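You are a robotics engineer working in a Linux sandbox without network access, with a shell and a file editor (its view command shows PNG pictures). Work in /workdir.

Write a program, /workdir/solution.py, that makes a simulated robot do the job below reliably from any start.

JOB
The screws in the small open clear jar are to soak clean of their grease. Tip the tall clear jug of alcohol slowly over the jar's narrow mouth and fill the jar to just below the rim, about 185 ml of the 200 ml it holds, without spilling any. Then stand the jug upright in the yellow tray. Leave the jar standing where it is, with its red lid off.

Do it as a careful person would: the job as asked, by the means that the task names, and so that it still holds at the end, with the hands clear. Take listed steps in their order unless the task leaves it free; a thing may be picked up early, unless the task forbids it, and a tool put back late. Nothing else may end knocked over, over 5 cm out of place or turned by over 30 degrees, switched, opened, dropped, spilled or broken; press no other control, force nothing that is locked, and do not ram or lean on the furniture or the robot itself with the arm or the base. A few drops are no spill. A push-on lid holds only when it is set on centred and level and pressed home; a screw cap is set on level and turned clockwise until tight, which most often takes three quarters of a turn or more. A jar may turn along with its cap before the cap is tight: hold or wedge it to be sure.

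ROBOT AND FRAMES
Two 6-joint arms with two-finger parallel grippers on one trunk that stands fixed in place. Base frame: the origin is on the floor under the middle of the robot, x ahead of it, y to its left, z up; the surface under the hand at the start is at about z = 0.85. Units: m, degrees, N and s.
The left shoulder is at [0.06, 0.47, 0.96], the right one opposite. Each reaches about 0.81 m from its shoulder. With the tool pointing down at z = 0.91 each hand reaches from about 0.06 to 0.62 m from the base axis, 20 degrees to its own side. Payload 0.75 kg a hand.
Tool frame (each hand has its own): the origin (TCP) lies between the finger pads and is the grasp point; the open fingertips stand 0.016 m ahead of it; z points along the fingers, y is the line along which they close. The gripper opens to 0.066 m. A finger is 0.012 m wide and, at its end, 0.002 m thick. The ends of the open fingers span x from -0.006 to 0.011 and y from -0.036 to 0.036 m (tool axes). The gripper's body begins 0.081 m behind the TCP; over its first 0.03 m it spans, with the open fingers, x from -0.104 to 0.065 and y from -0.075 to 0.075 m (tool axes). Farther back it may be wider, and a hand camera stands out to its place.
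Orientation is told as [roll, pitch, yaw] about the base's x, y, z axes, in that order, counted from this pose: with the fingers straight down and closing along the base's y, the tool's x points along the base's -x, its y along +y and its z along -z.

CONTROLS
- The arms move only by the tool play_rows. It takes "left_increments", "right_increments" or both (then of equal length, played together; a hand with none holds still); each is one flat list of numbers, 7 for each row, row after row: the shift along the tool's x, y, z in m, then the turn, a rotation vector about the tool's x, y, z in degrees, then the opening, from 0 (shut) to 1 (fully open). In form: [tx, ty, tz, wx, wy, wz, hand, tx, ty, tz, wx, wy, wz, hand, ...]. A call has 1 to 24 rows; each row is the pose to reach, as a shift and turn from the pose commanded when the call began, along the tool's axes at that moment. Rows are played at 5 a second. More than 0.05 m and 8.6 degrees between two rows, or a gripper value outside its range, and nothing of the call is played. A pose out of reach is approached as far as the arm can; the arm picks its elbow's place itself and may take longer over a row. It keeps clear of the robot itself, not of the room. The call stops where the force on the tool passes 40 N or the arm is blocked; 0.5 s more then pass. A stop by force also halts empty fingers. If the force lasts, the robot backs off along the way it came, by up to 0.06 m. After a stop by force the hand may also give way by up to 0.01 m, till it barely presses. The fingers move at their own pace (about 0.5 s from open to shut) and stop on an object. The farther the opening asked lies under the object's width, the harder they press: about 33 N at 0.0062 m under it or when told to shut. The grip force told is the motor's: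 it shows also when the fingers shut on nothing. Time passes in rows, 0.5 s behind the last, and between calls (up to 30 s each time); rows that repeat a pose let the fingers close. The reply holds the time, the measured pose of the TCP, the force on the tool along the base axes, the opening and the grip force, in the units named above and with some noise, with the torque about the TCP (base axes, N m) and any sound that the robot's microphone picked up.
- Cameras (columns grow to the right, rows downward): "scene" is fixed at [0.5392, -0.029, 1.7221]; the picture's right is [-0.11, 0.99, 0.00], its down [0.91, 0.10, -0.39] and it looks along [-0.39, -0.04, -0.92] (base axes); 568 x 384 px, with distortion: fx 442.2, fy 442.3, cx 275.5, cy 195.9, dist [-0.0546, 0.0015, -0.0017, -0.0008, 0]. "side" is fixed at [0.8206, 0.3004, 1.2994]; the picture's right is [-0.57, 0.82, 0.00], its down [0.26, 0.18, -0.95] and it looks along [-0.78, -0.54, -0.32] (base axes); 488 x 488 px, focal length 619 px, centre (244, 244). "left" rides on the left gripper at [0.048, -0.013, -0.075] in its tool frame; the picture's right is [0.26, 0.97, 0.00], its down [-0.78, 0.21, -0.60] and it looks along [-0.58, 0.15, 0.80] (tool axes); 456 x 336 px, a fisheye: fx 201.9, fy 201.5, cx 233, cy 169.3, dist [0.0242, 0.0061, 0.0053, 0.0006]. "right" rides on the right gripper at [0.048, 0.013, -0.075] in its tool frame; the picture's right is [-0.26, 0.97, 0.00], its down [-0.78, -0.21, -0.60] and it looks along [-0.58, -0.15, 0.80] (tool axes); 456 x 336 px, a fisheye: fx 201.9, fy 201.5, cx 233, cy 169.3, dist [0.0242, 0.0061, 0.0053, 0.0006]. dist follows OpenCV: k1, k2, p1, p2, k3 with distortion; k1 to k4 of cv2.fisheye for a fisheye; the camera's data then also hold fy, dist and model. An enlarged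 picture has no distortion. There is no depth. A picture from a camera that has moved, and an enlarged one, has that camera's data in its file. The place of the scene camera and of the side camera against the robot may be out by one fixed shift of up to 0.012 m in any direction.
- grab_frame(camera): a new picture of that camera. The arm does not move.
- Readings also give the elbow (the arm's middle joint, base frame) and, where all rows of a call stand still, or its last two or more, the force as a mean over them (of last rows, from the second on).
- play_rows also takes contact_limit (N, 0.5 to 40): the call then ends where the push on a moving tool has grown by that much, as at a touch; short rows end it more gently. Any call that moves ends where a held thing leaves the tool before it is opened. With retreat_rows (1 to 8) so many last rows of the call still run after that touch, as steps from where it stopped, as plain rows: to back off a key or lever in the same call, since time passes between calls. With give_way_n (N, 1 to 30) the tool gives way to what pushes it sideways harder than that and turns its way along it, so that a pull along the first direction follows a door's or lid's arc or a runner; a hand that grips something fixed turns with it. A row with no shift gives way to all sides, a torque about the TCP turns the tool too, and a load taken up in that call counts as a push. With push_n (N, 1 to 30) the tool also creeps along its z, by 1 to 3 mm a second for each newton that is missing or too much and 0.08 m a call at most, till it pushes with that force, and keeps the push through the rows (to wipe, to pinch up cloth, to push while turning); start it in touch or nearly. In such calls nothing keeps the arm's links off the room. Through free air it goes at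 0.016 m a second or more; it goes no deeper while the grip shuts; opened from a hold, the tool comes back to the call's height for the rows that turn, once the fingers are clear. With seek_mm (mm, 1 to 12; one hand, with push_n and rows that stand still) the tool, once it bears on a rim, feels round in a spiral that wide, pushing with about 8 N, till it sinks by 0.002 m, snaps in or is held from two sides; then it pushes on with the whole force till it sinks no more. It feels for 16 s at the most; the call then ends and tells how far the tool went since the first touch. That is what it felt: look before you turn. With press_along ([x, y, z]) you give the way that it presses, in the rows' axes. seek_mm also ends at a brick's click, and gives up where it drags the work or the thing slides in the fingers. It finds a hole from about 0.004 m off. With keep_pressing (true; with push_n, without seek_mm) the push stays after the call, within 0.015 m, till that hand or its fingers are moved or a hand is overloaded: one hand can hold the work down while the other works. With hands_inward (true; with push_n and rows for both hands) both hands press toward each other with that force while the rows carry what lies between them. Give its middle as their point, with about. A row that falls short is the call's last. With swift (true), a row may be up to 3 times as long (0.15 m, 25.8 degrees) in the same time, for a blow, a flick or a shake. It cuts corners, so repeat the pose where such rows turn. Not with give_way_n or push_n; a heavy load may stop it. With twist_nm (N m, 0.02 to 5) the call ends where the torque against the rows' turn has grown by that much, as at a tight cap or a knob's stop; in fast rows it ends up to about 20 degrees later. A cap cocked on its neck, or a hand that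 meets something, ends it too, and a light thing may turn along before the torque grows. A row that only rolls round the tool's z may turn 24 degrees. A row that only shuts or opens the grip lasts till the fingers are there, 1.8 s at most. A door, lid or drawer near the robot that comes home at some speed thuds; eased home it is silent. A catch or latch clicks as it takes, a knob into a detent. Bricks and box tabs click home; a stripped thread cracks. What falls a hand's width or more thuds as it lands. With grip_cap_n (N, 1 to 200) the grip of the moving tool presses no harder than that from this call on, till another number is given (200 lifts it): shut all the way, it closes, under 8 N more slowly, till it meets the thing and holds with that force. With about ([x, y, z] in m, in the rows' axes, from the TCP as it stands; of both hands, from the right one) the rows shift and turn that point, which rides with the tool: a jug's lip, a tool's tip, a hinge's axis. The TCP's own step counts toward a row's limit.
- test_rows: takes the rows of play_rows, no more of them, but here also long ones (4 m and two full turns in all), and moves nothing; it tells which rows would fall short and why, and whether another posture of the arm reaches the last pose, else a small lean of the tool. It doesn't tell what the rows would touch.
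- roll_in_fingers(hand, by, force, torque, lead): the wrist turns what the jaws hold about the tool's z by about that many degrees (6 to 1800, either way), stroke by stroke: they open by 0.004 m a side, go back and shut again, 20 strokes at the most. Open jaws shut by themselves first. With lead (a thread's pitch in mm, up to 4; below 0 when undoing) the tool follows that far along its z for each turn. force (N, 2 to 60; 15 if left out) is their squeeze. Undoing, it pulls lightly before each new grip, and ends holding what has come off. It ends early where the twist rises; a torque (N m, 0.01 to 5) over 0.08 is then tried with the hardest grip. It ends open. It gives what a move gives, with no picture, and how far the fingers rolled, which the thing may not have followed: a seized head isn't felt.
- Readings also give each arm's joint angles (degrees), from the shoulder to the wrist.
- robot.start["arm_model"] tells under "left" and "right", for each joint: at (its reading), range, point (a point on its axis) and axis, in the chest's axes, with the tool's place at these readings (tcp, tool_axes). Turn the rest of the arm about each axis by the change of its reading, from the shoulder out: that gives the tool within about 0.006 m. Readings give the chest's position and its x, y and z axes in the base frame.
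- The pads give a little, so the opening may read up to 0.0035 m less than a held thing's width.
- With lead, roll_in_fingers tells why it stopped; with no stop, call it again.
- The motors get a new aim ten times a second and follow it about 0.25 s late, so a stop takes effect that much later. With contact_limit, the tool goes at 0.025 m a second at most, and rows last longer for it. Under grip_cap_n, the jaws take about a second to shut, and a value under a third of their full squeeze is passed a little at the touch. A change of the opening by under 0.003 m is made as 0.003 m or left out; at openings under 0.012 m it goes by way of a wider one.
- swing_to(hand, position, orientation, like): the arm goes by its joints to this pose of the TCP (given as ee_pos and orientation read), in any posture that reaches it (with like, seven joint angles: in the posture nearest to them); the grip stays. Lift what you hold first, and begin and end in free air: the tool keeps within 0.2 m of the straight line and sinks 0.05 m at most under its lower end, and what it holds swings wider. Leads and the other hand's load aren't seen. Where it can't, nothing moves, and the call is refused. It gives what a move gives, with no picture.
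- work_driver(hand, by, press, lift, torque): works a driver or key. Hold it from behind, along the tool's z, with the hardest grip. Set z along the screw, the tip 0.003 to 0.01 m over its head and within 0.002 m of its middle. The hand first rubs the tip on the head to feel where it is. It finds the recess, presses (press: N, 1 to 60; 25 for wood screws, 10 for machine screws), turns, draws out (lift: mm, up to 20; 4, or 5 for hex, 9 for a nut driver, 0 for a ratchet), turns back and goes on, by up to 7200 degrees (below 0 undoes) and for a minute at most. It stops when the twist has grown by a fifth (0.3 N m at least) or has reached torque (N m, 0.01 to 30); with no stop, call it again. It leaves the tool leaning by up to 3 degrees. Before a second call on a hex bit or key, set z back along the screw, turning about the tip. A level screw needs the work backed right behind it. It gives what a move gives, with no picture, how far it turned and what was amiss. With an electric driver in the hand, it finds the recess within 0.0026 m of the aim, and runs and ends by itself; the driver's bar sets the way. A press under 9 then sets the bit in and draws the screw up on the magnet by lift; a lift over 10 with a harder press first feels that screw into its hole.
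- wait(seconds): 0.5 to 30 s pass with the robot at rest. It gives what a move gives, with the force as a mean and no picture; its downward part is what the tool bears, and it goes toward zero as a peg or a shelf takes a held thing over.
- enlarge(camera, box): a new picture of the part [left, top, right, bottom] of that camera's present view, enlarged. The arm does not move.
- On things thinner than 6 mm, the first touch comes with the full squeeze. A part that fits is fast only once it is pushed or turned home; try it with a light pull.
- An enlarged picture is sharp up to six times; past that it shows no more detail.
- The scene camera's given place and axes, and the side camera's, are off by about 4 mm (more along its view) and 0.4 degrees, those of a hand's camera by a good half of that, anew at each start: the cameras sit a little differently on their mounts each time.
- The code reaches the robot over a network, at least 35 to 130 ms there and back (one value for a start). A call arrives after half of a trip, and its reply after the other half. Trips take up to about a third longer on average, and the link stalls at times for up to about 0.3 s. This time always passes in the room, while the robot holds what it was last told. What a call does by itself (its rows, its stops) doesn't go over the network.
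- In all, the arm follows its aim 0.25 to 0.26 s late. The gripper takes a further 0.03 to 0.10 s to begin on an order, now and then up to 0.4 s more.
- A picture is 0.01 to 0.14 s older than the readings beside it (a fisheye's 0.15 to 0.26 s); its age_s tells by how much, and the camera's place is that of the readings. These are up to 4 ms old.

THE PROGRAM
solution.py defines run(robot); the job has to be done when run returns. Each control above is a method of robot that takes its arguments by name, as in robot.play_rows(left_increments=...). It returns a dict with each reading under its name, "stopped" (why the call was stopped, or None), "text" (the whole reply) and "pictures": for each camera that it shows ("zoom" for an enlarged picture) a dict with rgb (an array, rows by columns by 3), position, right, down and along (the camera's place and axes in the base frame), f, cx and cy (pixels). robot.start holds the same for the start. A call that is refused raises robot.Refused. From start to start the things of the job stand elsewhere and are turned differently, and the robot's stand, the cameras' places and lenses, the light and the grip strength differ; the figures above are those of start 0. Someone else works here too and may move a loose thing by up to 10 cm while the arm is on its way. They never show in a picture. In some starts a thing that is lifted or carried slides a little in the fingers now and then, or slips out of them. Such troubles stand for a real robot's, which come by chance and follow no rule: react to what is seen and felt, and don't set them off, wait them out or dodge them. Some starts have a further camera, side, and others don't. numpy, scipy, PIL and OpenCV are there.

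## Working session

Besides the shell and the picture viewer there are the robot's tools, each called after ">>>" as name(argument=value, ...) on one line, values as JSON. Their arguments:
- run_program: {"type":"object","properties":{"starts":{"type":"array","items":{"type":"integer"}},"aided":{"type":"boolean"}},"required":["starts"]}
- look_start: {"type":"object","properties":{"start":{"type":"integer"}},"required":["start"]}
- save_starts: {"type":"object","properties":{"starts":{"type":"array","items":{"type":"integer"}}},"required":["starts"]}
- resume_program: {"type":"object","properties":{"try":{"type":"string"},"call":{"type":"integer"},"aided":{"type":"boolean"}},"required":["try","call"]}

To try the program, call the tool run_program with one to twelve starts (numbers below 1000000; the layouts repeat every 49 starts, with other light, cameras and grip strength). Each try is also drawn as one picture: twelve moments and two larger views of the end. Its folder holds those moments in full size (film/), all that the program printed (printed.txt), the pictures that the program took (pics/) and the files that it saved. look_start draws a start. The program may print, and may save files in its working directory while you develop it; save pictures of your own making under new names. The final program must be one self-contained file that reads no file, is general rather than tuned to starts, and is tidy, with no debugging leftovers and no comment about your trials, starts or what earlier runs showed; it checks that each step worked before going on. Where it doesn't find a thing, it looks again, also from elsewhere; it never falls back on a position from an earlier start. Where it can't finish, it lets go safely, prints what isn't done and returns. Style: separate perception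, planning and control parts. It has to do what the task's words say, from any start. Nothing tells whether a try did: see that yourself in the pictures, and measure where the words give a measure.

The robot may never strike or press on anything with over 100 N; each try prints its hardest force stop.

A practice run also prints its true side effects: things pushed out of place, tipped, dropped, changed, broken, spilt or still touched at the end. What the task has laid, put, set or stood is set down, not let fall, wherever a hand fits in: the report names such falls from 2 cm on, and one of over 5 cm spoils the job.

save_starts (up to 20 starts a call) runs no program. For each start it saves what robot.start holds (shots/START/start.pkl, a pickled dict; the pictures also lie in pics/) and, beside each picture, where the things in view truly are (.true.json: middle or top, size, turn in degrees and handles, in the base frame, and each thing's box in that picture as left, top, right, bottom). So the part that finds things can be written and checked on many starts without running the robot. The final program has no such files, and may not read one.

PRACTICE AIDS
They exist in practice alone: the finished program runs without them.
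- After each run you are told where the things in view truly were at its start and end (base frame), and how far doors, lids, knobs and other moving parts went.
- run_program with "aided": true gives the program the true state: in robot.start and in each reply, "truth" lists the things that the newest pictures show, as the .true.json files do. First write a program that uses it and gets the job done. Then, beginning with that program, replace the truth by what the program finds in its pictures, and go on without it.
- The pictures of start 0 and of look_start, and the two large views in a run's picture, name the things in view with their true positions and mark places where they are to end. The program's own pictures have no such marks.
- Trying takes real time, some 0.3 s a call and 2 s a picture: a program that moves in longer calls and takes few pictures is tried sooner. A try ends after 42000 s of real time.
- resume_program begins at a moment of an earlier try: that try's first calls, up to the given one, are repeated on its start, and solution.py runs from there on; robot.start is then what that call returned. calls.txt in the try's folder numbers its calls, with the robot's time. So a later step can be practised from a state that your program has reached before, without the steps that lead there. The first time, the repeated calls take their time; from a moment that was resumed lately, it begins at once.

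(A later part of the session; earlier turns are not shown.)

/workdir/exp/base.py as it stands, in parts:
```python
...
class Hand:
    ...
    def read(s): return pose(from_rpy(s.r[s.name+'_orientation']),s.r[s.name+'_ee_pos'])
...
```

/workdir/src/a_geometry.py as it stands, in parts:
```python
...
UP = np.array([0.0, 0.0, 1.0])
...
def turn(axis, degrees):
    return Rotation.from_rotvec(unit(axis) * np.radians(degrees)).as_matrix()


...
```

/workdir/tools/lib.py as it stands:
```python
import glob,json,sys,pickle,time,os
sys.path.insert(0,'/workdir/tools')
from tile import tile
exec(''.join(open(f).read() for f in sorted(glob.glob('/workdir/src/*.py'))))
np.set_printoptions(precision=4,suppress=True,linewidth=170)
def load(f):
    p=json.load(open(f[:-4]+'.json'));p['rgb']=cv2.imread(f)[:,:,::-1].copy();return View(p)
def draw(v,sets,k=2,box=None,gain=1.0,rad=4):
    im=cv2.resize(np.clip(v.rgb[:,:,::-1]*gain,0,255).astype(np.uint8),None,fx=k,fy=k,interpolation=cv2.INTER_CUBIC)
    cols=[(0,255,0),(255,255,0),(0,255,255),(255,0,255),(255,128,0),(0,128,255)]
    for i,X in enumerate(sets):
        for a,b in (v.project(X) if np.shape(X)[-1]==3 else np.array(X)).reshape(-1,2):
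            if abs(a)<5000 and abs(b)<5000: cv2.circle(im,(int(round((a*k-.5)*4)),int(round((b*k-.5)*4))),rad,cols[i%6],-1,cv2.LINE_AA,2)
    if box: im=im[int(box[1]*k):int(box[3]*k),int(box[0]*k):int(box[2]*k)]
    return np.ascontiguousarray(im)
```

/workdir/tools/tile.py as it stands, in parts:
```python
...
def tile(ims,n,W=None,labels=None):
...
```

```bash
cd /workdir; for s in 6 9 15 19 27 31; do echo "#### $s"; tail -1 runs/007_start$s/timing.txt; grep -E "^(/|==|open|shut|lift|44|down s)" runs/007_start$s/printed.txt | sed -e 's/down stopped in row \([0-9]*\).*got/down row \1/' -e 's/ F \[.*//' ; done
```

```text
#### 6
100 grab_frame right t=None real=1.4 total=1119
/workdir/runs/007_start6
== lean 0 depth 0.022 jug [-9.7  3.9  1.4] [ 0.0415 -0.088   0.9953] q 0.71 V0 262 0.38
open   centre [ 6.1 -0.2 -0.9] axis [-0.1 -0.3] q 0.64 gap 0.0461 true tilt 0
shut   centre [ 1.7 -5.6 -0.6] axis [-1.4 -0.3] q 0.54 gap 0.0038 true tilt 1
lift   centre [ 1.4 -5.3 -0.2] axis [-0.2 -0. ] q 0.54 gap 0.0037 true tilt 1
44     centre [ 0.5 -5.5 -0.5] axis [0.1 0.2] q 0.53 gap 0.0037 true tilt 45
down row 4 [ 2.2 -3.4 35.6]
== lean 30 depth 0.022 jug [-9.9 -3.1  0.4] [ 0.0293 -0.0772  0.9966] q 0.67 V0 266 0.51
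open   centre [-5.3 -8.2  9.1] axis [-7.1 -3.3] q 0.41 gap 0.0459 true tilt 0
shut   centre [-0.2 -9.1  5.7] axis [-5.2 -1. ] q 0.52 gap 0.0066 true tilt 5
lift   centre [-0.6 -9.3  5.6] axis [-5.4 -1.4] q 0.49 gap 0.0066 true tilt 5
44     centre [-1.6 -8.3  5.9] axis [-6.5 -1.6] q 0.50 gap 0.0064 true tilt 44
down row 3 [ 0.2 -3.1 34.3]
== lean 15 depth 0.022 jug [-11.7   1.    1.5] [ 0.0416 -0.0768  0.9962] q 0.74 V0 279 0.33
open   centre [ 7.2  0.4 -0.9] axis [-0.1 -0.3] q 0.58 gap 0.0464 true tilt 0
shut   centre [ 0.3 -4.9  3. ] axis [-3.5 -2.5] q 0.53 gap 0.0043 true tilt 4
lift   centre [ 2.  -6.2  1.1] axis [-0.8 -3.2] q 0.56 gap 0.0042 true tilt 3
44     centre [ 0.8 -6.5  1.7] axis [-0.7 -3.7] q 0.53 gap 0.0042 true tilt 44
down row 4 [-0.1 -2.6 36. ]
== lean 0 depth 0.01 jug [  6.7   4.3 -15.2] [ 0.0905 -0.0329  0.9954] q 0.36 V0 288 0.22
open   centre [ -0.4  -7.2 -15.1] axis [ 6.9 14.1] q 0.37 gap 0.0462 true tilt 30
shut   centre [  2.1 -10.7 -27.5] axis [-1.  4.] q 0.44 gap 0.0026 true tilt 12
lift   centre [  2.9 -12.1 -41.4] axis [-1.5  2.9] q 0.47 gap 0.0026 true tilt 12
44     centre [  9.5 -10.  -43.5] axis [-5.1  5.3] q 0.47 gap 0.0026 true tilt 44
down row 3 [ 3.3  2.9 32.2]
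#### 9
100 grab_frame right t=None real=1.6 total=847
/workdir/runs/007_start9
== lean 30 depth 0.022 jug [-4.6 -2.3  0.5] [ 0.0136 -0.0455  0.9989] q 0.67 V0 264 0.51
open   centre [ 6.   0.6 -0.2] axis [-0.1  0.2] q 0.51 gap 0.046 true tilt 0
shut   centre [-1.8 -6.3  2.8] axis [-3.6 -1.2] q 0.53 gap 0.0065 true tilt 4
lift   centre [  4.    3.3 -14.4] axis [1.7 0.8] q 0.39 gap 0.0042 true tilt 1
44     centre [  1.3   1.6 -20.4] axis [ 0.  -1.3] q 0.54 gap 0.0042 true tilt 44
down row 4 [-0.9 -2.1 34.1]
== lean 15 depth 0.022 jug [-5.5  0.9  1.5] [ 0.0283 -0.0524  0.9982] q 0.69 V0 266 0.38
open   centre [ 4.7  0.3 -0.5] axis [-0.2 -0.6] q 0.62 gap 0.0463 true tilt 0
shut   centre [-0.8 -1.6  1.8] axis [-1.9 -0.9] q 0.56 gap 0.0039 true tilt 2
lift   centre [-0.  -3.6  0.6] axis [ 0.1 -1.7] q 0.57 gap 0.0036 true tilt 0
44     centre [-1.2 -3.6  1.2] axis [ 0.2 -1.9] q 0.55 gap 0.0036 true tilt 44
down row 4 [-0.2 -1.6 31.6]
== lean 0 depth 0.01 jug [-6.2  2.9  3.9] [ 0.0334 -0.0584  0.9977] q 0.69 V0 256 0.43
open   centre [ 3.9  1.3 -2.2] axis [ 0.2 -0.7] q 0.63 gap 0.0468 true tilt 0
shut   centre [ 0.1 -3.9 -0.4] axis [-1.2  0.2] q 0.54 gap 0.0026 true tilt 2
lift   centre [  1.4  -3.4 -25.2] axis [ 9.3 -3.6] q 0.50 gap 0.0026 true tilt 9
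44     centre [-23.5  23.9 -48.1] axis [29.4 -0.2] q 0.20 gap 0.0 true tilt 88
down row 3 [  3.7 -10.4  30.3]
== lean 0 depth 0.022 jug [-8.6 -4.4 13.8] [ 0.0525 -0.1407  0.9887] q 0.30 V0 395 -0.00
open   centre [ 8.6 -4.8 -8. ] axis [8.7 0.5] q 0.31 gap 0.046 true tilt 88
shut   centre [  8.6  -9.1 -10.9] axis [16.   9.7] q 0.22 gap 0.0 true tilt 88
lift   centre [  6.4 -19.6 -11.4] axis [9.9 5.4] q 0.22 gap 0.0 true tilt 88
44     centre [ -2.8 -35.7 -50.8] axis [38.3  1.7] q 0.28 gap 0.0 true tilt 88
down row 3 [ -1.3 -13.4  20.2]
#### 15
100 grab_frame right t=None real=1.1 total=929
/workdir/runs/007_start15
== lean 15 depth 0.022 jug [0.6 4.2 2.2] [-0.0236  0.0282  0.9993] q 0.67 V0 266 0.38
open   centre [-2.6 -0.9 -1.5] axis [-0.   0.3] q 0.61 gap 0.0461 true tilt 0
shut   centre [-6.6 -4.1  1.7] axis [-1.7 -0. ] q 0.56 gap 0.0047 true tilt 2
lift   centre [-4.9 -6.   0. ] axis [ 0.6 -1.3] q 0.56 gap 0.0047 true tilt 1
44     centre [-5.8 -5.7 -0.3] axis [ 0.2 -1.6] q 0.54 gap 0.0043 true tilt 44
down row 13 [-0.8 -1.1  6.4]
== lean 0 depth 0.01 jug [-2.   2.4  6. ] [-0.0106  0.0245  0.9996] q 0.66 V0 256 0.50
open   centre [-2.   1.9 -4.1] axis [-0.1 -0.5] q 0.61 gap 0.0464 true tilt 0
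shut   centre [-4.2 -4.1 -0.2] axis [-1.2  1.4] q 0.55 gap 0.0032 true tilt 2
lift   centre [-4.1 -3.7 -0.8] axis [-0.5  0.9] q 0.55 gap 0.0036 true tilt 3
44     centre [-4.9 -3.7 -0.8] axis [-0.9  0.8] q 0.54 gap 0.0032 true tilt 44
down row 4 [-1.2  0.6 35.1]
== lean 0 depth 0.022 jug [-2.3  2.7  2.6] [-0.0222  0.022   0.9995] q 0.65 V0 256 0.47
open   centre [-1.8  1.1 -2.3] axis [-0.   0.2] q 0.63 gap 0.0464 true tilt 0
shut   centre [-3.8 -4.6  1.7] axis [-2.2  1.7] q 0.56 gap 0.0029 true tilt 3
lift   centre [-3.4 -4.2  1.6] axis [-1.8  1.8] q 0.55 gap 0.0029 true tilt 3
44     centre [-4.4 -4.   1.1] axis [-2.   1.7] q 0.55 gap 0.0029 true tilt 44
down row 13 [0.5 0.  5.8]
== lean 30 depth 0.022 jug [-0.1  3.6  3.9] [-0.0278  0.0291  0.9992] q 0.67 V0 260 0.53
open   centre [-4.2  0.7 -2.4] axis [-0.5  0.3] q 0.49 gap 0.0457 true tilt 0
shut   centre [-8.5 -9.4 -0.7] axis [-3.1 -1.7] q 0.54 gap 0.0065 true tilt 4
lift   centre [-6.4 -9.9 -2.4] axis [-0.4 -4.2] q 0.55 gap 0.0061 true tilt 4
44     centre [-6.8 -9.3 -3.3] axis [-0.5 -4.1] q 0.48 gap 0.0058 true tilt 43
down row 12 [0.7 0.  5.4]
#### 19
100 grab_frame right t=None real=1.5 total=842
/workdir/runs/007_start19
== lean 0 depth 0.022 jug [-2.4 -0.1  1.4] [0.0227 0.0028 0.9997] q 0.65 V0 249 0.44
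open   centre [ 1.   0.8 -1.7] axis [0.  0.1] q 0.63 gap 0.046 true tilt 0
shut   centre [-2.  -4.1  1. ] axis [-0.4  0.4] q 0.55 gap 0.0039 true tilt 1
lift   centre [-1.5 -4.1  0.7] axis [0.3 0.1] q 0.55 gap 0.0039 true tilt 1
44     centre [-2.3 -4.  -0. ] axis [0.3 0.2] q 0.54 gap 0.0039 true tilt 42
down row 14 [-0.8  0.4  7.6]
== lean 30 depth 0.022 jug [-2.1 -2.6 -1.5] [0.0152 0.0181 0.9997] q 0.68 V0 258 0.56
open   centre [ 0.3  1.8 -3.2] axis [-0.3  0.8] q 0.50 gap 0.046 true tilt 1
shut   centre [-5.2 -9.2  2.1] axis [-4.1 -1.1] q 0.51 gap 0.0068 true tilt 4
lift   centre [-6.3 -9.3  3.5] axis [-5.6 -1.9] q 0.52 gap 0.0065 true tilt 5
44     centre [-6.8 -8.7  3.2] axis [-6.5 -2.1] q 0.53 gap 0.0065 true tilt 42
down row 5 [-2.2  0.4 33.6]
== lean 15 depth 0.022 jug [-3.5 -3.  -0.1] [0.0305 0.0219 0.9993] q 0.67 V0 258 0.52
open   centre [-1.   3.  -2.6] axis [ 0.5 -0.5] q 0.60 gap 0.0463 true tilt 0
shut   centre [-3.6 -2.2  1.5] axis [-2.1 -1.4] q 0.56 gap 0.0039 true tilt 3
lift   centre [-3.4 -1.5  1.4] axis [-2.6 -2. ] q 0.56 gap 0.0036 true tilt 3
44     centre [-4.6 -1.1  1.5] axis [-3.4 -2.5] q 0.52 gap 0.0036 true tilt 42
down row 13 [ 0.7 -0.3  6.6]
== lean 0 depth 0.01 jug [-3.3 -0.4  4.6] [0.0376 0.0119 0.9992] q 0.66 V0 249 0.49
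open   centre [ 0.8  1.3 -4.3] axis [ 0.4 -0.5] q 0.62 gap 0.0465 true tilt 0
shut   centre [-2.3 -6.1 -0.6] axis [-0.2 -0.2] q 0.57 gap 0.0039 true tilt 1
lift   centre [-1.9 -6.2 -1.2] axis [ 0.3 -0.1] q 0.56 gap 0.0039 true tilt 1
44     centre [-2.7 -5.9 -1.4] axis [ 0.3 -0.3] q 0.57 gap 0.0039 true tilt 42
down row 3 [-2.8 -0.8 34. ]
#### 27
100 grab_frame right t=None real=0.9 total=852
/workdir/runs/007_start27
== lean 0 depth 0.022 jug [ 6.1 -4.6  7. ] [-0.0322  0.0919  0.9953] q 0.61 V0 260 0.25
open   centre [-5.8  1.  -1.5] axis [ 0.3 -0.3] q 0.61 gap 0.0459 true tilt 0
shut   centre [-0.6 -0.5  0.9] axis [-0.5 -0.6] q 0.54 gap 0.003 true tilt 1
lift   centre [-0.5 -0.8  1.2] axis [-0.3 -0.7] q 0.53 gap 0.003 true tilt 1
44     centre [-1.1 -0.9  2. ] axis [-0.5 -0.7] q 0.52 gap 0.003 true tilt 43
down row 4 [-1.6  4.7 33.5]
== lean 30 depth 0.022 jug [ 4.7 -0.2  5.2] [-0.0482  0.0788  0.9957] q 0.65 V0 266 0.45
open   centre [-7.2  1.4 -0.5] axis [0.2 0.5] q 0.49 gap 0.0459 true tilt 0
shut   centre [-4.5 -6.1  1.7] axis [-3.4 -2. ] q 0.48 gap 0.0063 true tilt 5
lift   centre [-5.5 -6.4  4. ] axis [-6.3 -5.7] q 0.54 gap 0.0051 true tilt 8
44     centre [-6.6 -5.8  5.2] axis [-6.9 -5.8] q 0.51 gap 0.0048 true tilt 42
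down row 15 [0.1 1.1 3.6]
== lean 15 depth 0.022 jug [ 5.4 -3.3  7.4] [-0.0363  0.0876  0.9955] q 0.64 V0 271 0.37
open   centre [-5.3  2.1 -2.3] axis [ 0.2 -0.4] q 0.61 gap 0.0468 true tilt 0
shut   centre [-1.8  1.6 -0.1] axis [-0.2 -0.4] q 0.55 gap 0.0033 true tilt 1
lift   centre [-1.4  1.7  0. ] axis [-0.3 -0.4] q 0.54 gap 0.0033 true tilt 1
44     centre [-2.4  1.4  0.6] axis [-0.4 -0.8] q 0.53 gap 0.0033 true tilt 43
down row 6 [-1.3  3.5 30.3]
== lean 0 depth 0.01 jug [ 4.9 -6.   8. ] [-0.0262  0.0898  0.9956] q 0.62 V0 264 0.25
open   centre [-4.7  2.4 -2. ] axis [ 0.  -0.6] q 0.63 gap 0.0465 true tilt 0
shut   centre [ 0.2  1.2 -1. ] axis [ 0.  -0.5] q 0.52 gap 0.0027 true tilt 1
lift   centre [ 0.1  0.9 -0.9] axis [ 0.1 -0.7] q 0.51 gap 0.0027 true tilt 1
44     centre [-1.2  0.6  0. ] axis [-0.7 -0.9] q 0.53 gap 0.0027 true tilt 43
down row 12 [-2.3  1.3  7.3]
#### 31
100 grab_frame right t=None real=1.1 total=603
/workdir/runs/007_start31
== lean 15 depth 0.022 jug [2.5 4.4 3.3] [-0.0522  0.0514  0.9973] q 0.69 V0 228 0.44
open   centre [-4.8 -1.  -1.2] axis [0.2 0.1] q 0.62 gap 0.0461 true tilt 0
shut   centre [-6.1 -2.9  2.6] axis [-2.  -0.8] q 0.58 gap 0.0043 true tilt 2
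lift   centre [-8.6 -0.4  5.1] axis [-5.9 -1.6] q 0.59 gap 0.0036 true tilt 6
44     centre [-9.7 -0.3  4.9] axis [-6.4 -1.9] q 0.55 gap 0.0036 true tilt 44
down row 3 [-4.2  1.8 36.1]
== lean 0 depth 0.01 jug [0.8 1.9 2.6] [-0.0365  0.0561  0.9978] q 0.69 V0 222 0.64
open   centre [-4.   0.5 -2.1] axis [ 0.1 -0.6] q 0.65 gap 0.0456 true tilt 0
shut   centre [-3.2 -1.2 -0.3] axis [-0.2 -0.5] q 0.59 gap 0.0038 true tilt 0
lift   centre [-3.4 -1.6 -0.1] axis [-0.  -0.5] q 0.58 gap 0.0038 true tilt 1
44     centre [-4.5 -1.7  0.2] axis [-0.5 -0.6] q 0.56 gap 0.0038 true tilt 44
down row 4 [-1.7  2.2 34.4]
== lean 0 depth 0.022 jug [0.6 2.8 1. ] [-0.0481  0.0413  0.998 ] q 0.68 V0 226 0.59
open   centre [-2.9  0.8 -0.6] axis [-0.2  0.1] q 0.66 gap 0.0458 true tilt 0
shut   centre [-0.7 -2.9  1.2] axis [-0.5  0.2] q 0.59 gap 0.0038 true tilt 1
lift   centre [-0.7 -3.   1. ] axis [-0.5  0.1] q 0.59 gap 0.0038 true tilt 1
44     centre [-1.9 -2.9  1.5] axis [-0.6  0.3] q 0.55 gap 0.0038 true tilt 44
down row 11 [-0.5  0.8  7.2]
== lean 30 depth 0.022 jug [1.1 7.1 4.6] [-0.0624  0.0495  0.9968] q 0.69 V0 234 0.42
open   centre [-5.8 -0.5 -1. ] axis [0.1 0.7] q 0.56 gap 0.0458 true tilt 0
shut   centre [-7.2 -7.3  3.6] axis [-7.1 -5.1] q 0.58 gap 0.005 true tilt 10
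lift   centre [-7.2 -7.8  3.3] axis [-6.2 -5.5] q 0.56 gap 0.0048 true tilt 8
44     centre [-8.  -7.4  3.6] axis [-6.6 -5.7] q 0.53 gap 0.0048 true tilt 44
down row 13 [0.5 0.3 2.6]
```

View /workdir/runs/007_start9/film.png

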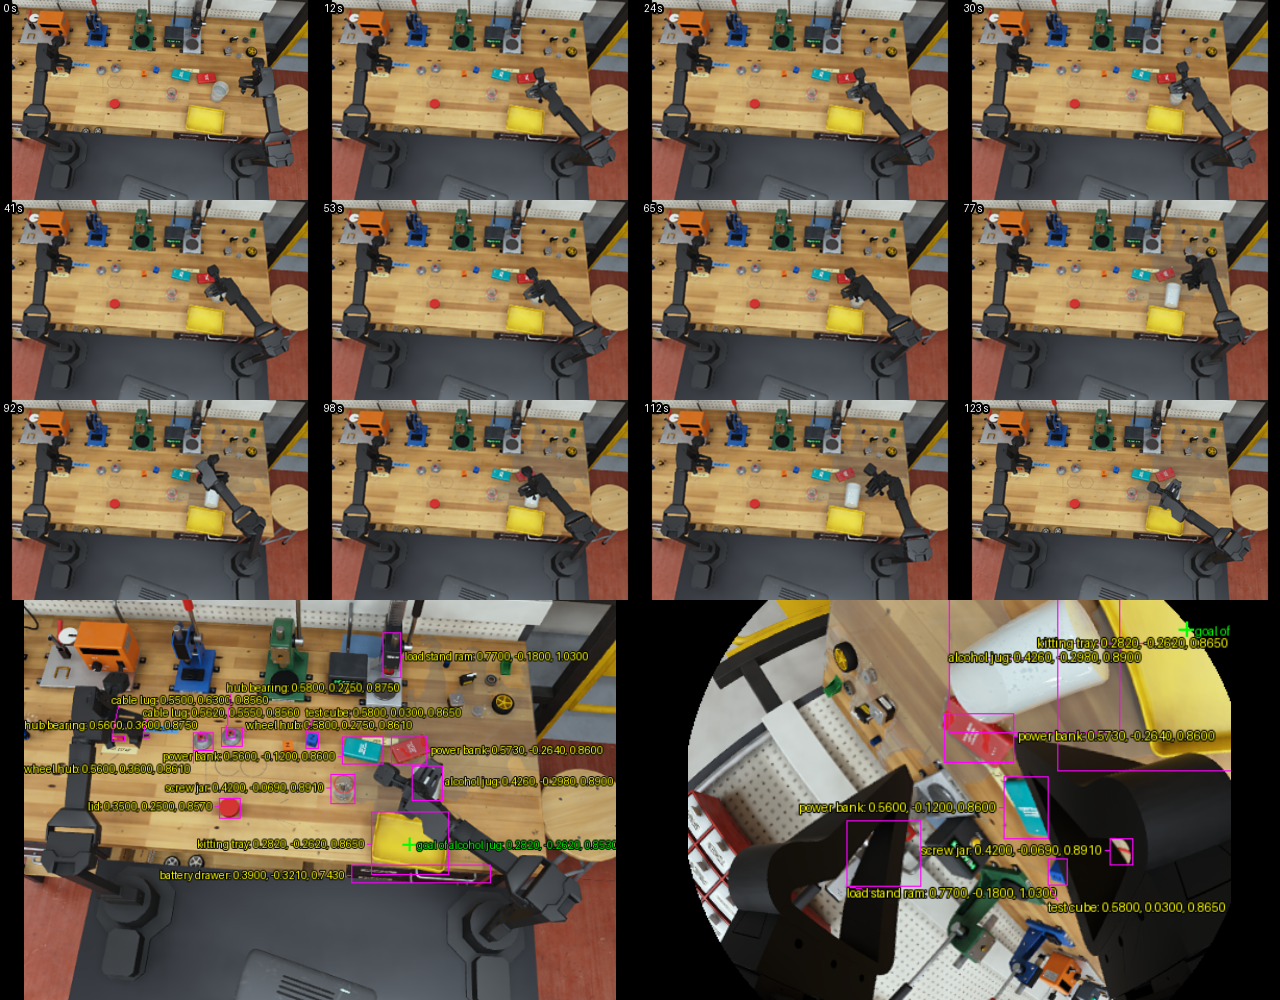

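```bash
cd /workdir; cat > my/t4.py <<'EOF'
import pickle,numpy as np
np.set_printoptions(precision=2,suppress=True,linewidth=200)
for s in range(39):
    d=pickle.load(open(f'shots/{s}/start.pkl','rb'));p=d['pictures']['scene']
    print(s,np.array(d['left_ee_pos']),np.array(d['right_ee_pos']),np.round(d['left_orientation']),np.round(d['right_orientation']),'cam',np.array(p['position']),np.array(p['along']),int(p['f']),p['rgb'].shape[:2])
EOF
python3 my/t4.py; python3 tools/mont.py scene my/a.png 1 5 8 12 14 19 22 28 36 2>&1 | tail -1; cat tools/mont.py
```

```text
0 [0.28 0.07 1.14] [ 0.28 -0.22  1.14] [1. 0. 0.] [-0.  0.  0.] cam [ 0.54 -0.03  1.72] [-0.39 -0.04 -0.92] 442 (384, 568)
1 [0.28 0.06 1.14] [ 0.27 -0.12  1.14] [1. 0. 0.] [-1.  0.  0.] cam [ 0.22 -0.14  1.78] [ 0.14  0.18 -0.97] 466 (384, 568)
2 [0.4  0.47 1.14] [ 0.28 -0.21  1.14] [ 0.  1. -0.] [-0.  0.  0.] cam [-0.02  0.18  1.9 ] [ 0.41 -0.07 -0.91] 499 (384, 568)
3 [0.27 0.1  1.14] [ 0.3  -0.19  1.14] [ 1.  0. -0.] [-0.  0.  0.] cam [ 0.33 -0.1   1.82] [-0.01  0.11 -0.99] 499 (384, 568)
4 [0.4  0.47 1.13] [ 0.38 -0.4   1.14] [0. 1. 0.] [-0.  1.  0.] cam [ 0.11 -0.1   1.94] [ 0.23  0.09 -0.97] 465 (384, 568)
5 [0.28 0.21 1.14] [ 0.3  -0.47  1.16] [0. 0. 0.] [ 0.  0. -0.] cam [ 0.01 -0.15  1.9 ] [ 0.4   0.04 -0.92] 476 (384, 568)
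6 [0.3  0.47 1.16] [ 0.27 -0.32  1.18] [0. 0. 0.] [-0.  0.  0.] cam [-0.    0.06  1.93] [ 0.34  0.   -0.94] 446 (384, 568)
7 [0.28 0.22 1.14] [ 0.28 -0.08  1.14] [0. 0. 0.] [-1.  0.  0.] cam [0.45 0.22 1.8 ] [-0.12 -0.19 -0.97] 499 (384, 568)
8 [0.28 0.22 1.14] [ 0.28 -0.08  1.14] [0. 0. 0.] [-1.  0.  0.] cam [0.44 0.09 2.18] [-0.12 -0.06 -0.99] 499 (384, 568)
9 [0.4  0.47 1.14] [ 0.35 -0.43  1.14] [-0.  1. -0.] [0. 0. 0.] cam [-0.17 -0.03  2.24] [ 0.37  0.03 -0.93] 499 (384, 568)
10 [0.28 0.08 1.14] [ 0.26 -0.13  1.14] [1. 0. 0.] [-0.  0.  0.] cam [ 0.35 -0.08  1.83] [-0.04  0.19 -0.98] 359 (384, 568)
11 [0.27 0.11 1.14] [ 0.31 -0.17  1.14] [ 0.  0. -0.] [-0.  0.  0.] cam [ 0.23 -0.05  1.81] [ 0.1   0.03 -0.99] 386 (384, 568)
12 [0.27 0.23 1.14] [ 0.3  -0.47  1.16] [0. 0. 0.] [-0.  0. -0.] cam [ 0.54 -0.25  1.87] [-0.27  0.33 -0.9 ] 499 (384, 568)
13 [0.4  0.47 1.14] [ 0.33 -0.32  1.14] [0. 0. 0.] [-0.  0.  0.] cam [0.03 0.18 1.9 ] [ 0.39 -0.11 -0.92] 470 (384, 568)
14 [0.28 0.07 1.14] [ 0.29 -0.21  1.14] [ 1.  0. -0.] [-0.  0.  0.] cam [-0.03 -0.14  2.14] [ 0.29  0.12 -0.95] 499 (384, 568)
15 [0.4  0.47 1.14] [ 0.35 -0.38  1.14] [0. 1. 0.] [-0.  0.  0.] cam [0.15 0.06 1.98] [ 0.18 -0.   -0.98] 439 (384, 568)
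16 [0.27 0.11 1.14] [ 0.26 -0.13  1.14] [ 0.  0. -0.] [-1.  0.  0.] cam [0.   0.13 1.75] [ 0.37 -0.19 -0.91] 417 (384, 568)
17 [0.3  0.18 1.14] [ 0.28 -0.09  1.14] [0. 0. 0.] [-1.  0.  0.] cam [ 0.09 -0.    1.74] [ 0.32  0.09 -0.94] 409 (384, 568)
18 [0.3  0.47 1.18] [ 0.26 -0.33  1.18] [0. 0. 0.] [-0.  0.  0.] cam [0.23 0.03 1.97] [ 0.05 -0.19 -0.98] 499 (384, 568)
19 [0.4  0.47 1.14] [ 0.35 -0.44  1.14] [0. 1. 0.] [-0.  0.  0.] cam [0.06 0.06 1.97] [ 0.3  -0.03 -0.95] 434 (384, 568)
20 [0.4  0.47 1.13] [ 0.29 -0.21  1.14] [ 0.  1. -0.] [-0.  0.  0.] cam [-0.03  0.26  1.88] [ 0.41 -0.13 -0.9 ] 499 (384, 568)
21 [0.28 0.07 1.14] [ 0.3  -0.18  1.14] [ 1.  0. -0.] [-0.  0.  0.] cam [ 0.5  -0.18  2.13] [-0.14  0.12 -0.98] 499 (384, 568)
22 [0.4  0.47 1.14] [ 0.31 -0.18  1.14] [0. 1. 0.] [-0.  0. -0.] cam [0.68 0.2  1.87] [-0.4  -0.14 -0.9 ] 462 (384, 568)
23 [0.28 0.06 1.14] [ 0.29 -0.21  1.17] [1. 0. 0.] [-1.  0.  0.] cam [ 0.46 -0.07  2.15] [-0.18  0.02 -0.98] 499 (384, 568)
24 [0.28 0.06 1.14] [ 0.3  -0.19  1.14] [ 0.  0. -0.] [-0.  0.  0.] cam [ 0.34 -0.07  1.81] [-0.05  0.02 -1.  ] 397 (384, 568)
25 [0.27 0.12 1.14] [ 0.26 -0.12  1.14] [1. 0. 0.] [-1.  0.  0.] cam [0.51 0.02 1.75] [-0.32 -0.11 -0.94] 477 (384, 568)
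26 [0.4  0.47 1.14] [ 0.36 -0.41  1.14] [0. 1. 0.] [-0.  0.  0.] cam [ 0.13 -0.14  1.94] [ 0.12 -0.03 -0.99] 472 (384, 568)
27 [0.4  0.47 1.14] [ 0.36 -0.36  1.14] [ 0.  0. -0.] [-0.  0.  0.] cam [0.   0.03 1.89] [ 0.42  0.03 -0.91] 449 (384, 568)
28 [0.26 0.12 1.14] [ 0.28 -0.08  1.14] [1. 0. 0.] [-1.  0.  0.] cam [ 0.26 -0.09  2.19] [ 0.02  0.11 -0.99] 499 (384, 568)
29 [0.4  0.47 1.14] [ 0.3  -0.18  1.14] [-0.  0. -0.] [-0.  0.  0.] cam [0.17 0.07 1.93] [ 0.17 -0.02 -0.99] 423 (384, 568)
30 [0.3  0.47 1.17] [ 0.31 -0.18  1.17] [-0.  0. -0.] [-1.  0.  0.] cam [0.1  0.19 1.89] [ 0.27 -0.05 -0.96] 499 (384, 568)
31 [0.4  0.47 1.14] [ 0.3  -0.29  1.14] [0. 1. 0.] [-0.  0.  0.] cam [-0.11  0.11  2.24] [ 0.37 -0.02 -0.93] 499 (384, 568)
32 [0.28 0.07 1.14] [ 0.31 -0.17  1.14] [1. 0. 0.] [-0.  0.  0.] cam [ 0.26 -0.08  1.8 ] [ 0.02  0.14 -0.99] 499 (384, 568)
33 [0.3  0.47 1.17] [ 0.31 -0.35  1.17] [ 0.  0. -0.] [-0.  0. -0.] cam [-0.08  0.06  1.9 ] [ 0.38  0.01 -0.92] 445 (384, 568)
34 [0.26 0.12 1.14] [ 0.27 -0.1   1.14] [ 1.  0. -0.] [-1.  0.  0.] cam [ 0.33 -0.19  2.15] [-0.06  0.17 -0.98] 499 (384, 568)
35 [0.26 0.12 1.14] [ 0.28 -0.08  1.14] [ 1.  0. -0.] [-1.  0.  0.] cam [ 0.68 -0.05  2.07] [-0.36  0.07 -0.93] 499 (384, 568)
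36 [0.31 0.17 1.14] [ 0.27 -0.12  1.16] [ 0.  0. -0.] [-0.  0. -0.] cam [ 0.43 -0.03  1.8 ] [-0.14  0.13 -0.98] 436 (384, 568)
37 [0.27 0.11 1.14] [ 0.3  -0.18  1.17] [ 1.  0. -0.] [-0.  0.  0.] cam [ 0.56 -0.02  1.76] [-0.37 -0.03 -0.93] 443 (384, 568)
38 [0.28 0.09 1.14] [ 0.26 -0.13  1.14] [1. 0. 0.] [-0.  0.  0.] cam [0.48 0.14 1.81] [-0.17 -0.16 -0.97] 469 (384, 568)
import pickle,json,glob,os,sys,cv2,numpy as np
cam=sys.argv[1]; ss=[int(a) for a in sys.argv[3:]]
ims=[]
for s in ss:
    d=pickle.load(open(f'shots/{s}/start.pkl','rb'))
    im=d['pictures'][cam]['rgb'][:,:,::-1].copy()
    cv2.putText(im,str(s),(5,20),0,0.7,(0,255,0),2)
    ims.append(im)
H=max(i.shape[0] for i in ims);W=max(i.shape[1] for i in ims)
n=3
rows=(len(ims)+n-1)//n
M=np.zeros((rows*H,n*W,3),np.uint8)
for k,i in enumerate(ims):
    M[k//n*H:k//n*H+i.shape[0],k%n*W:k%n*W+i.shape[1]]=i
cv2.imwrite(sys.argv[2],M)
```

View /workdir/my/a.png

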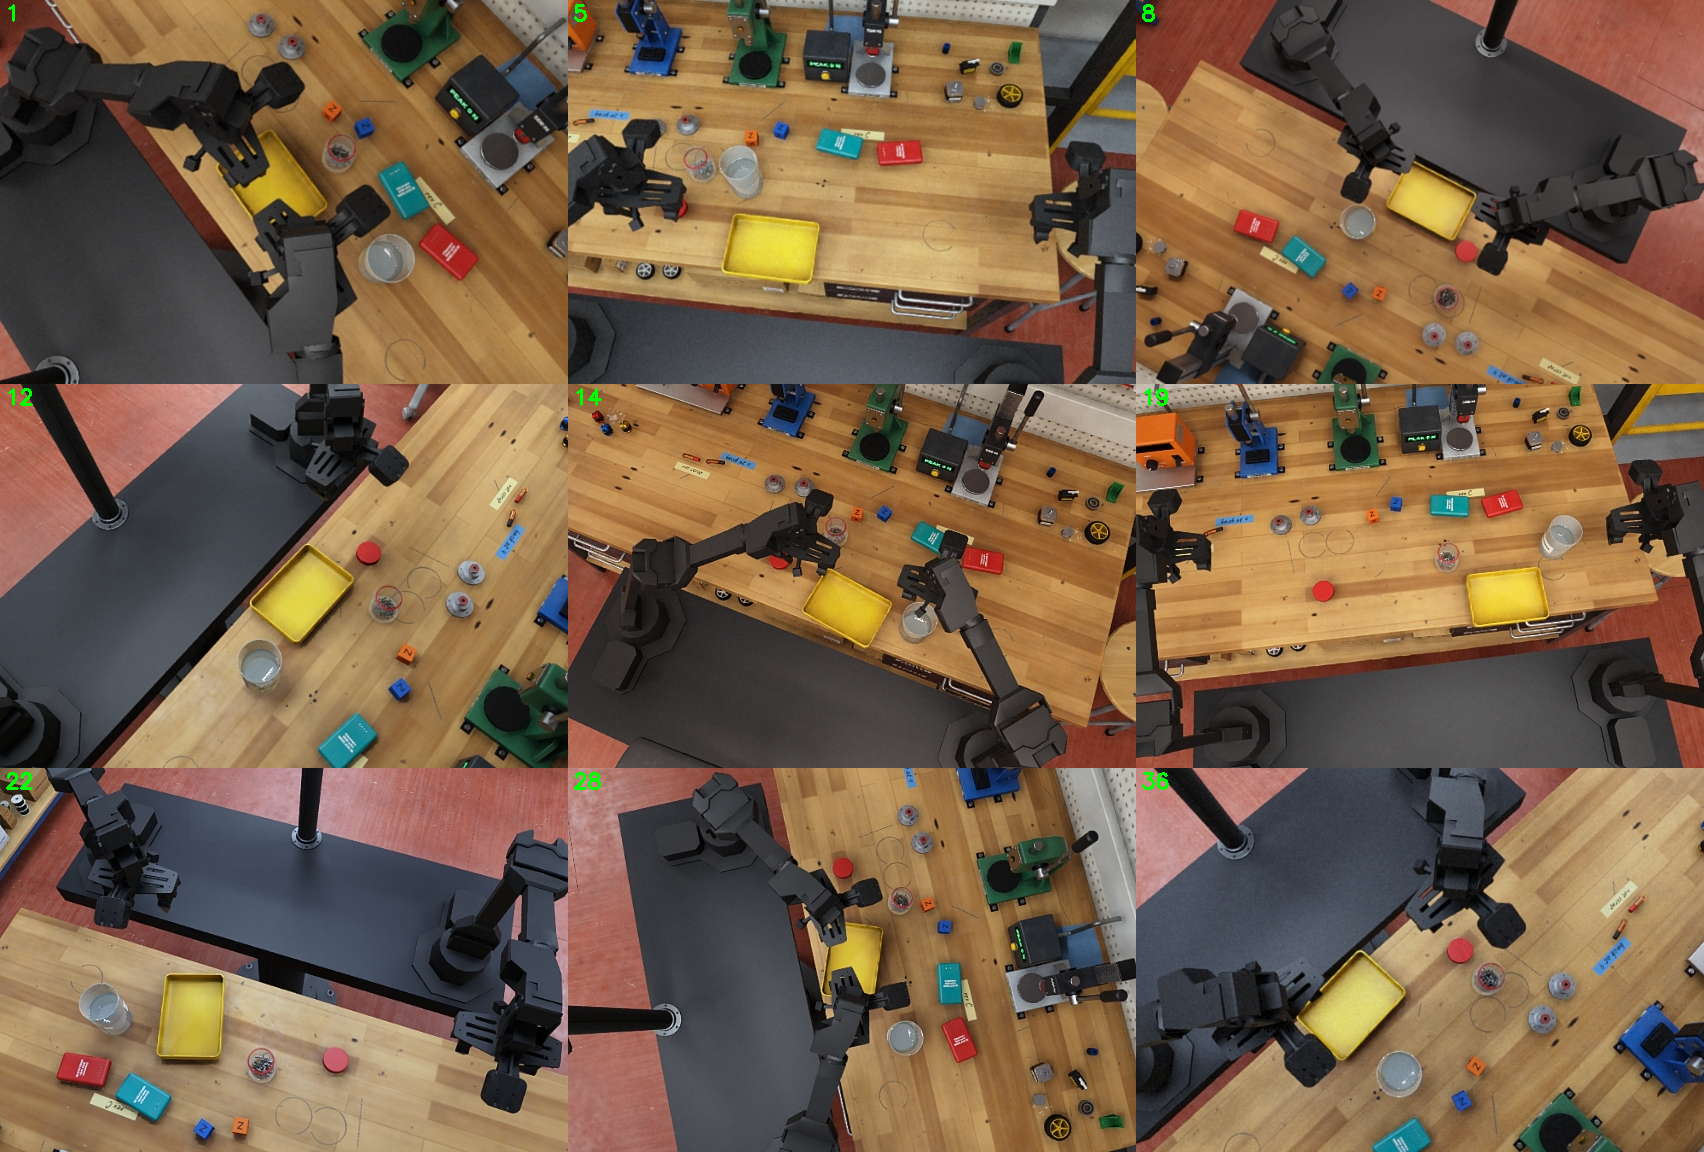

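```bash
cd /workdir; cat > my/t5.py <<'EOF'
exec(open('tools/lib.py').read())
ims=[]
for f in ['shots/0/pics/000_right.png','shots/0/pics/000_side.png','shots/22/pics/000_right.png','shots/5/pics/000_side.png','shots/17/pics/000_left.png','shots/30/pics/000_right.png']:
    v=load(f);t=[t for t in json.load(open(f[:-4]+'.true.json'))['things'] if t['name']=='kitting tray']
    if not t: continue
    t=t[0];c=np.array(t['centre']);R=turn(UP,t['yaw'])
    s=np.linspace(-1,1,15)[:,None];e=np.ones_like(s)
    sq=np.concatenate([np.hstack([s,e]),np.hstack([s,-e]),np.hstack([e,s]),np.hstack([-e,s])])*[0.1,0.07]
    top=c+np.hstack([sq,0.015*np.ones((60,1))])@R.T;bot=top-[0,0,0.03]
    ims.append(draw(v,[top,bot],2,rad=5))
cv2.imwrite('my/a.png',tile(ims,3,640))
EOF
python3 my/t5.py; cat tools/tile.py
```

```text
import cv2,sys,numpy as np,os
def tile(ims,n,W=None,labels=None):
    if W is None: W=max(i.shape[1] for i in ims)
    ims=[cv2.resize(i,(W,int(round(i.shape[0]*W/i.shape[1]))),interpolation=cv2.INTER_CUBIC if W>i.shape[1] else cv2.INTER_AREA) for i in ims]
    if labels:
        for i,l in zip(ims,labels): cv2.putText(i,str(l),(4,16),0,0.5,(0,255,0),1,cv2.LINE_AA)
    rows=[]
    for r in range(0,len(ims),n):
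        g=ims[r:r+n];H=max(i.shape[0] for i in g)
        M=np.zeros((H,n*W,3),np.uint8)
        for k,i in enumerate(g): M[:i.shape[0],k*W:(k+1)*W]=i
        rows.append(M)
    return np.vstack(rows)
if __name__=='__main__':
    out,n,W=sys.argv[1],int(sys.argv[2]),int(sys.argv[3])
    fs=sys.argv[4:]
    cv2.imwrite(out,tile([cv2.imread(f) for f in fs],n,W,[os.path.basename(f)[:-4] for f in fs]))
```

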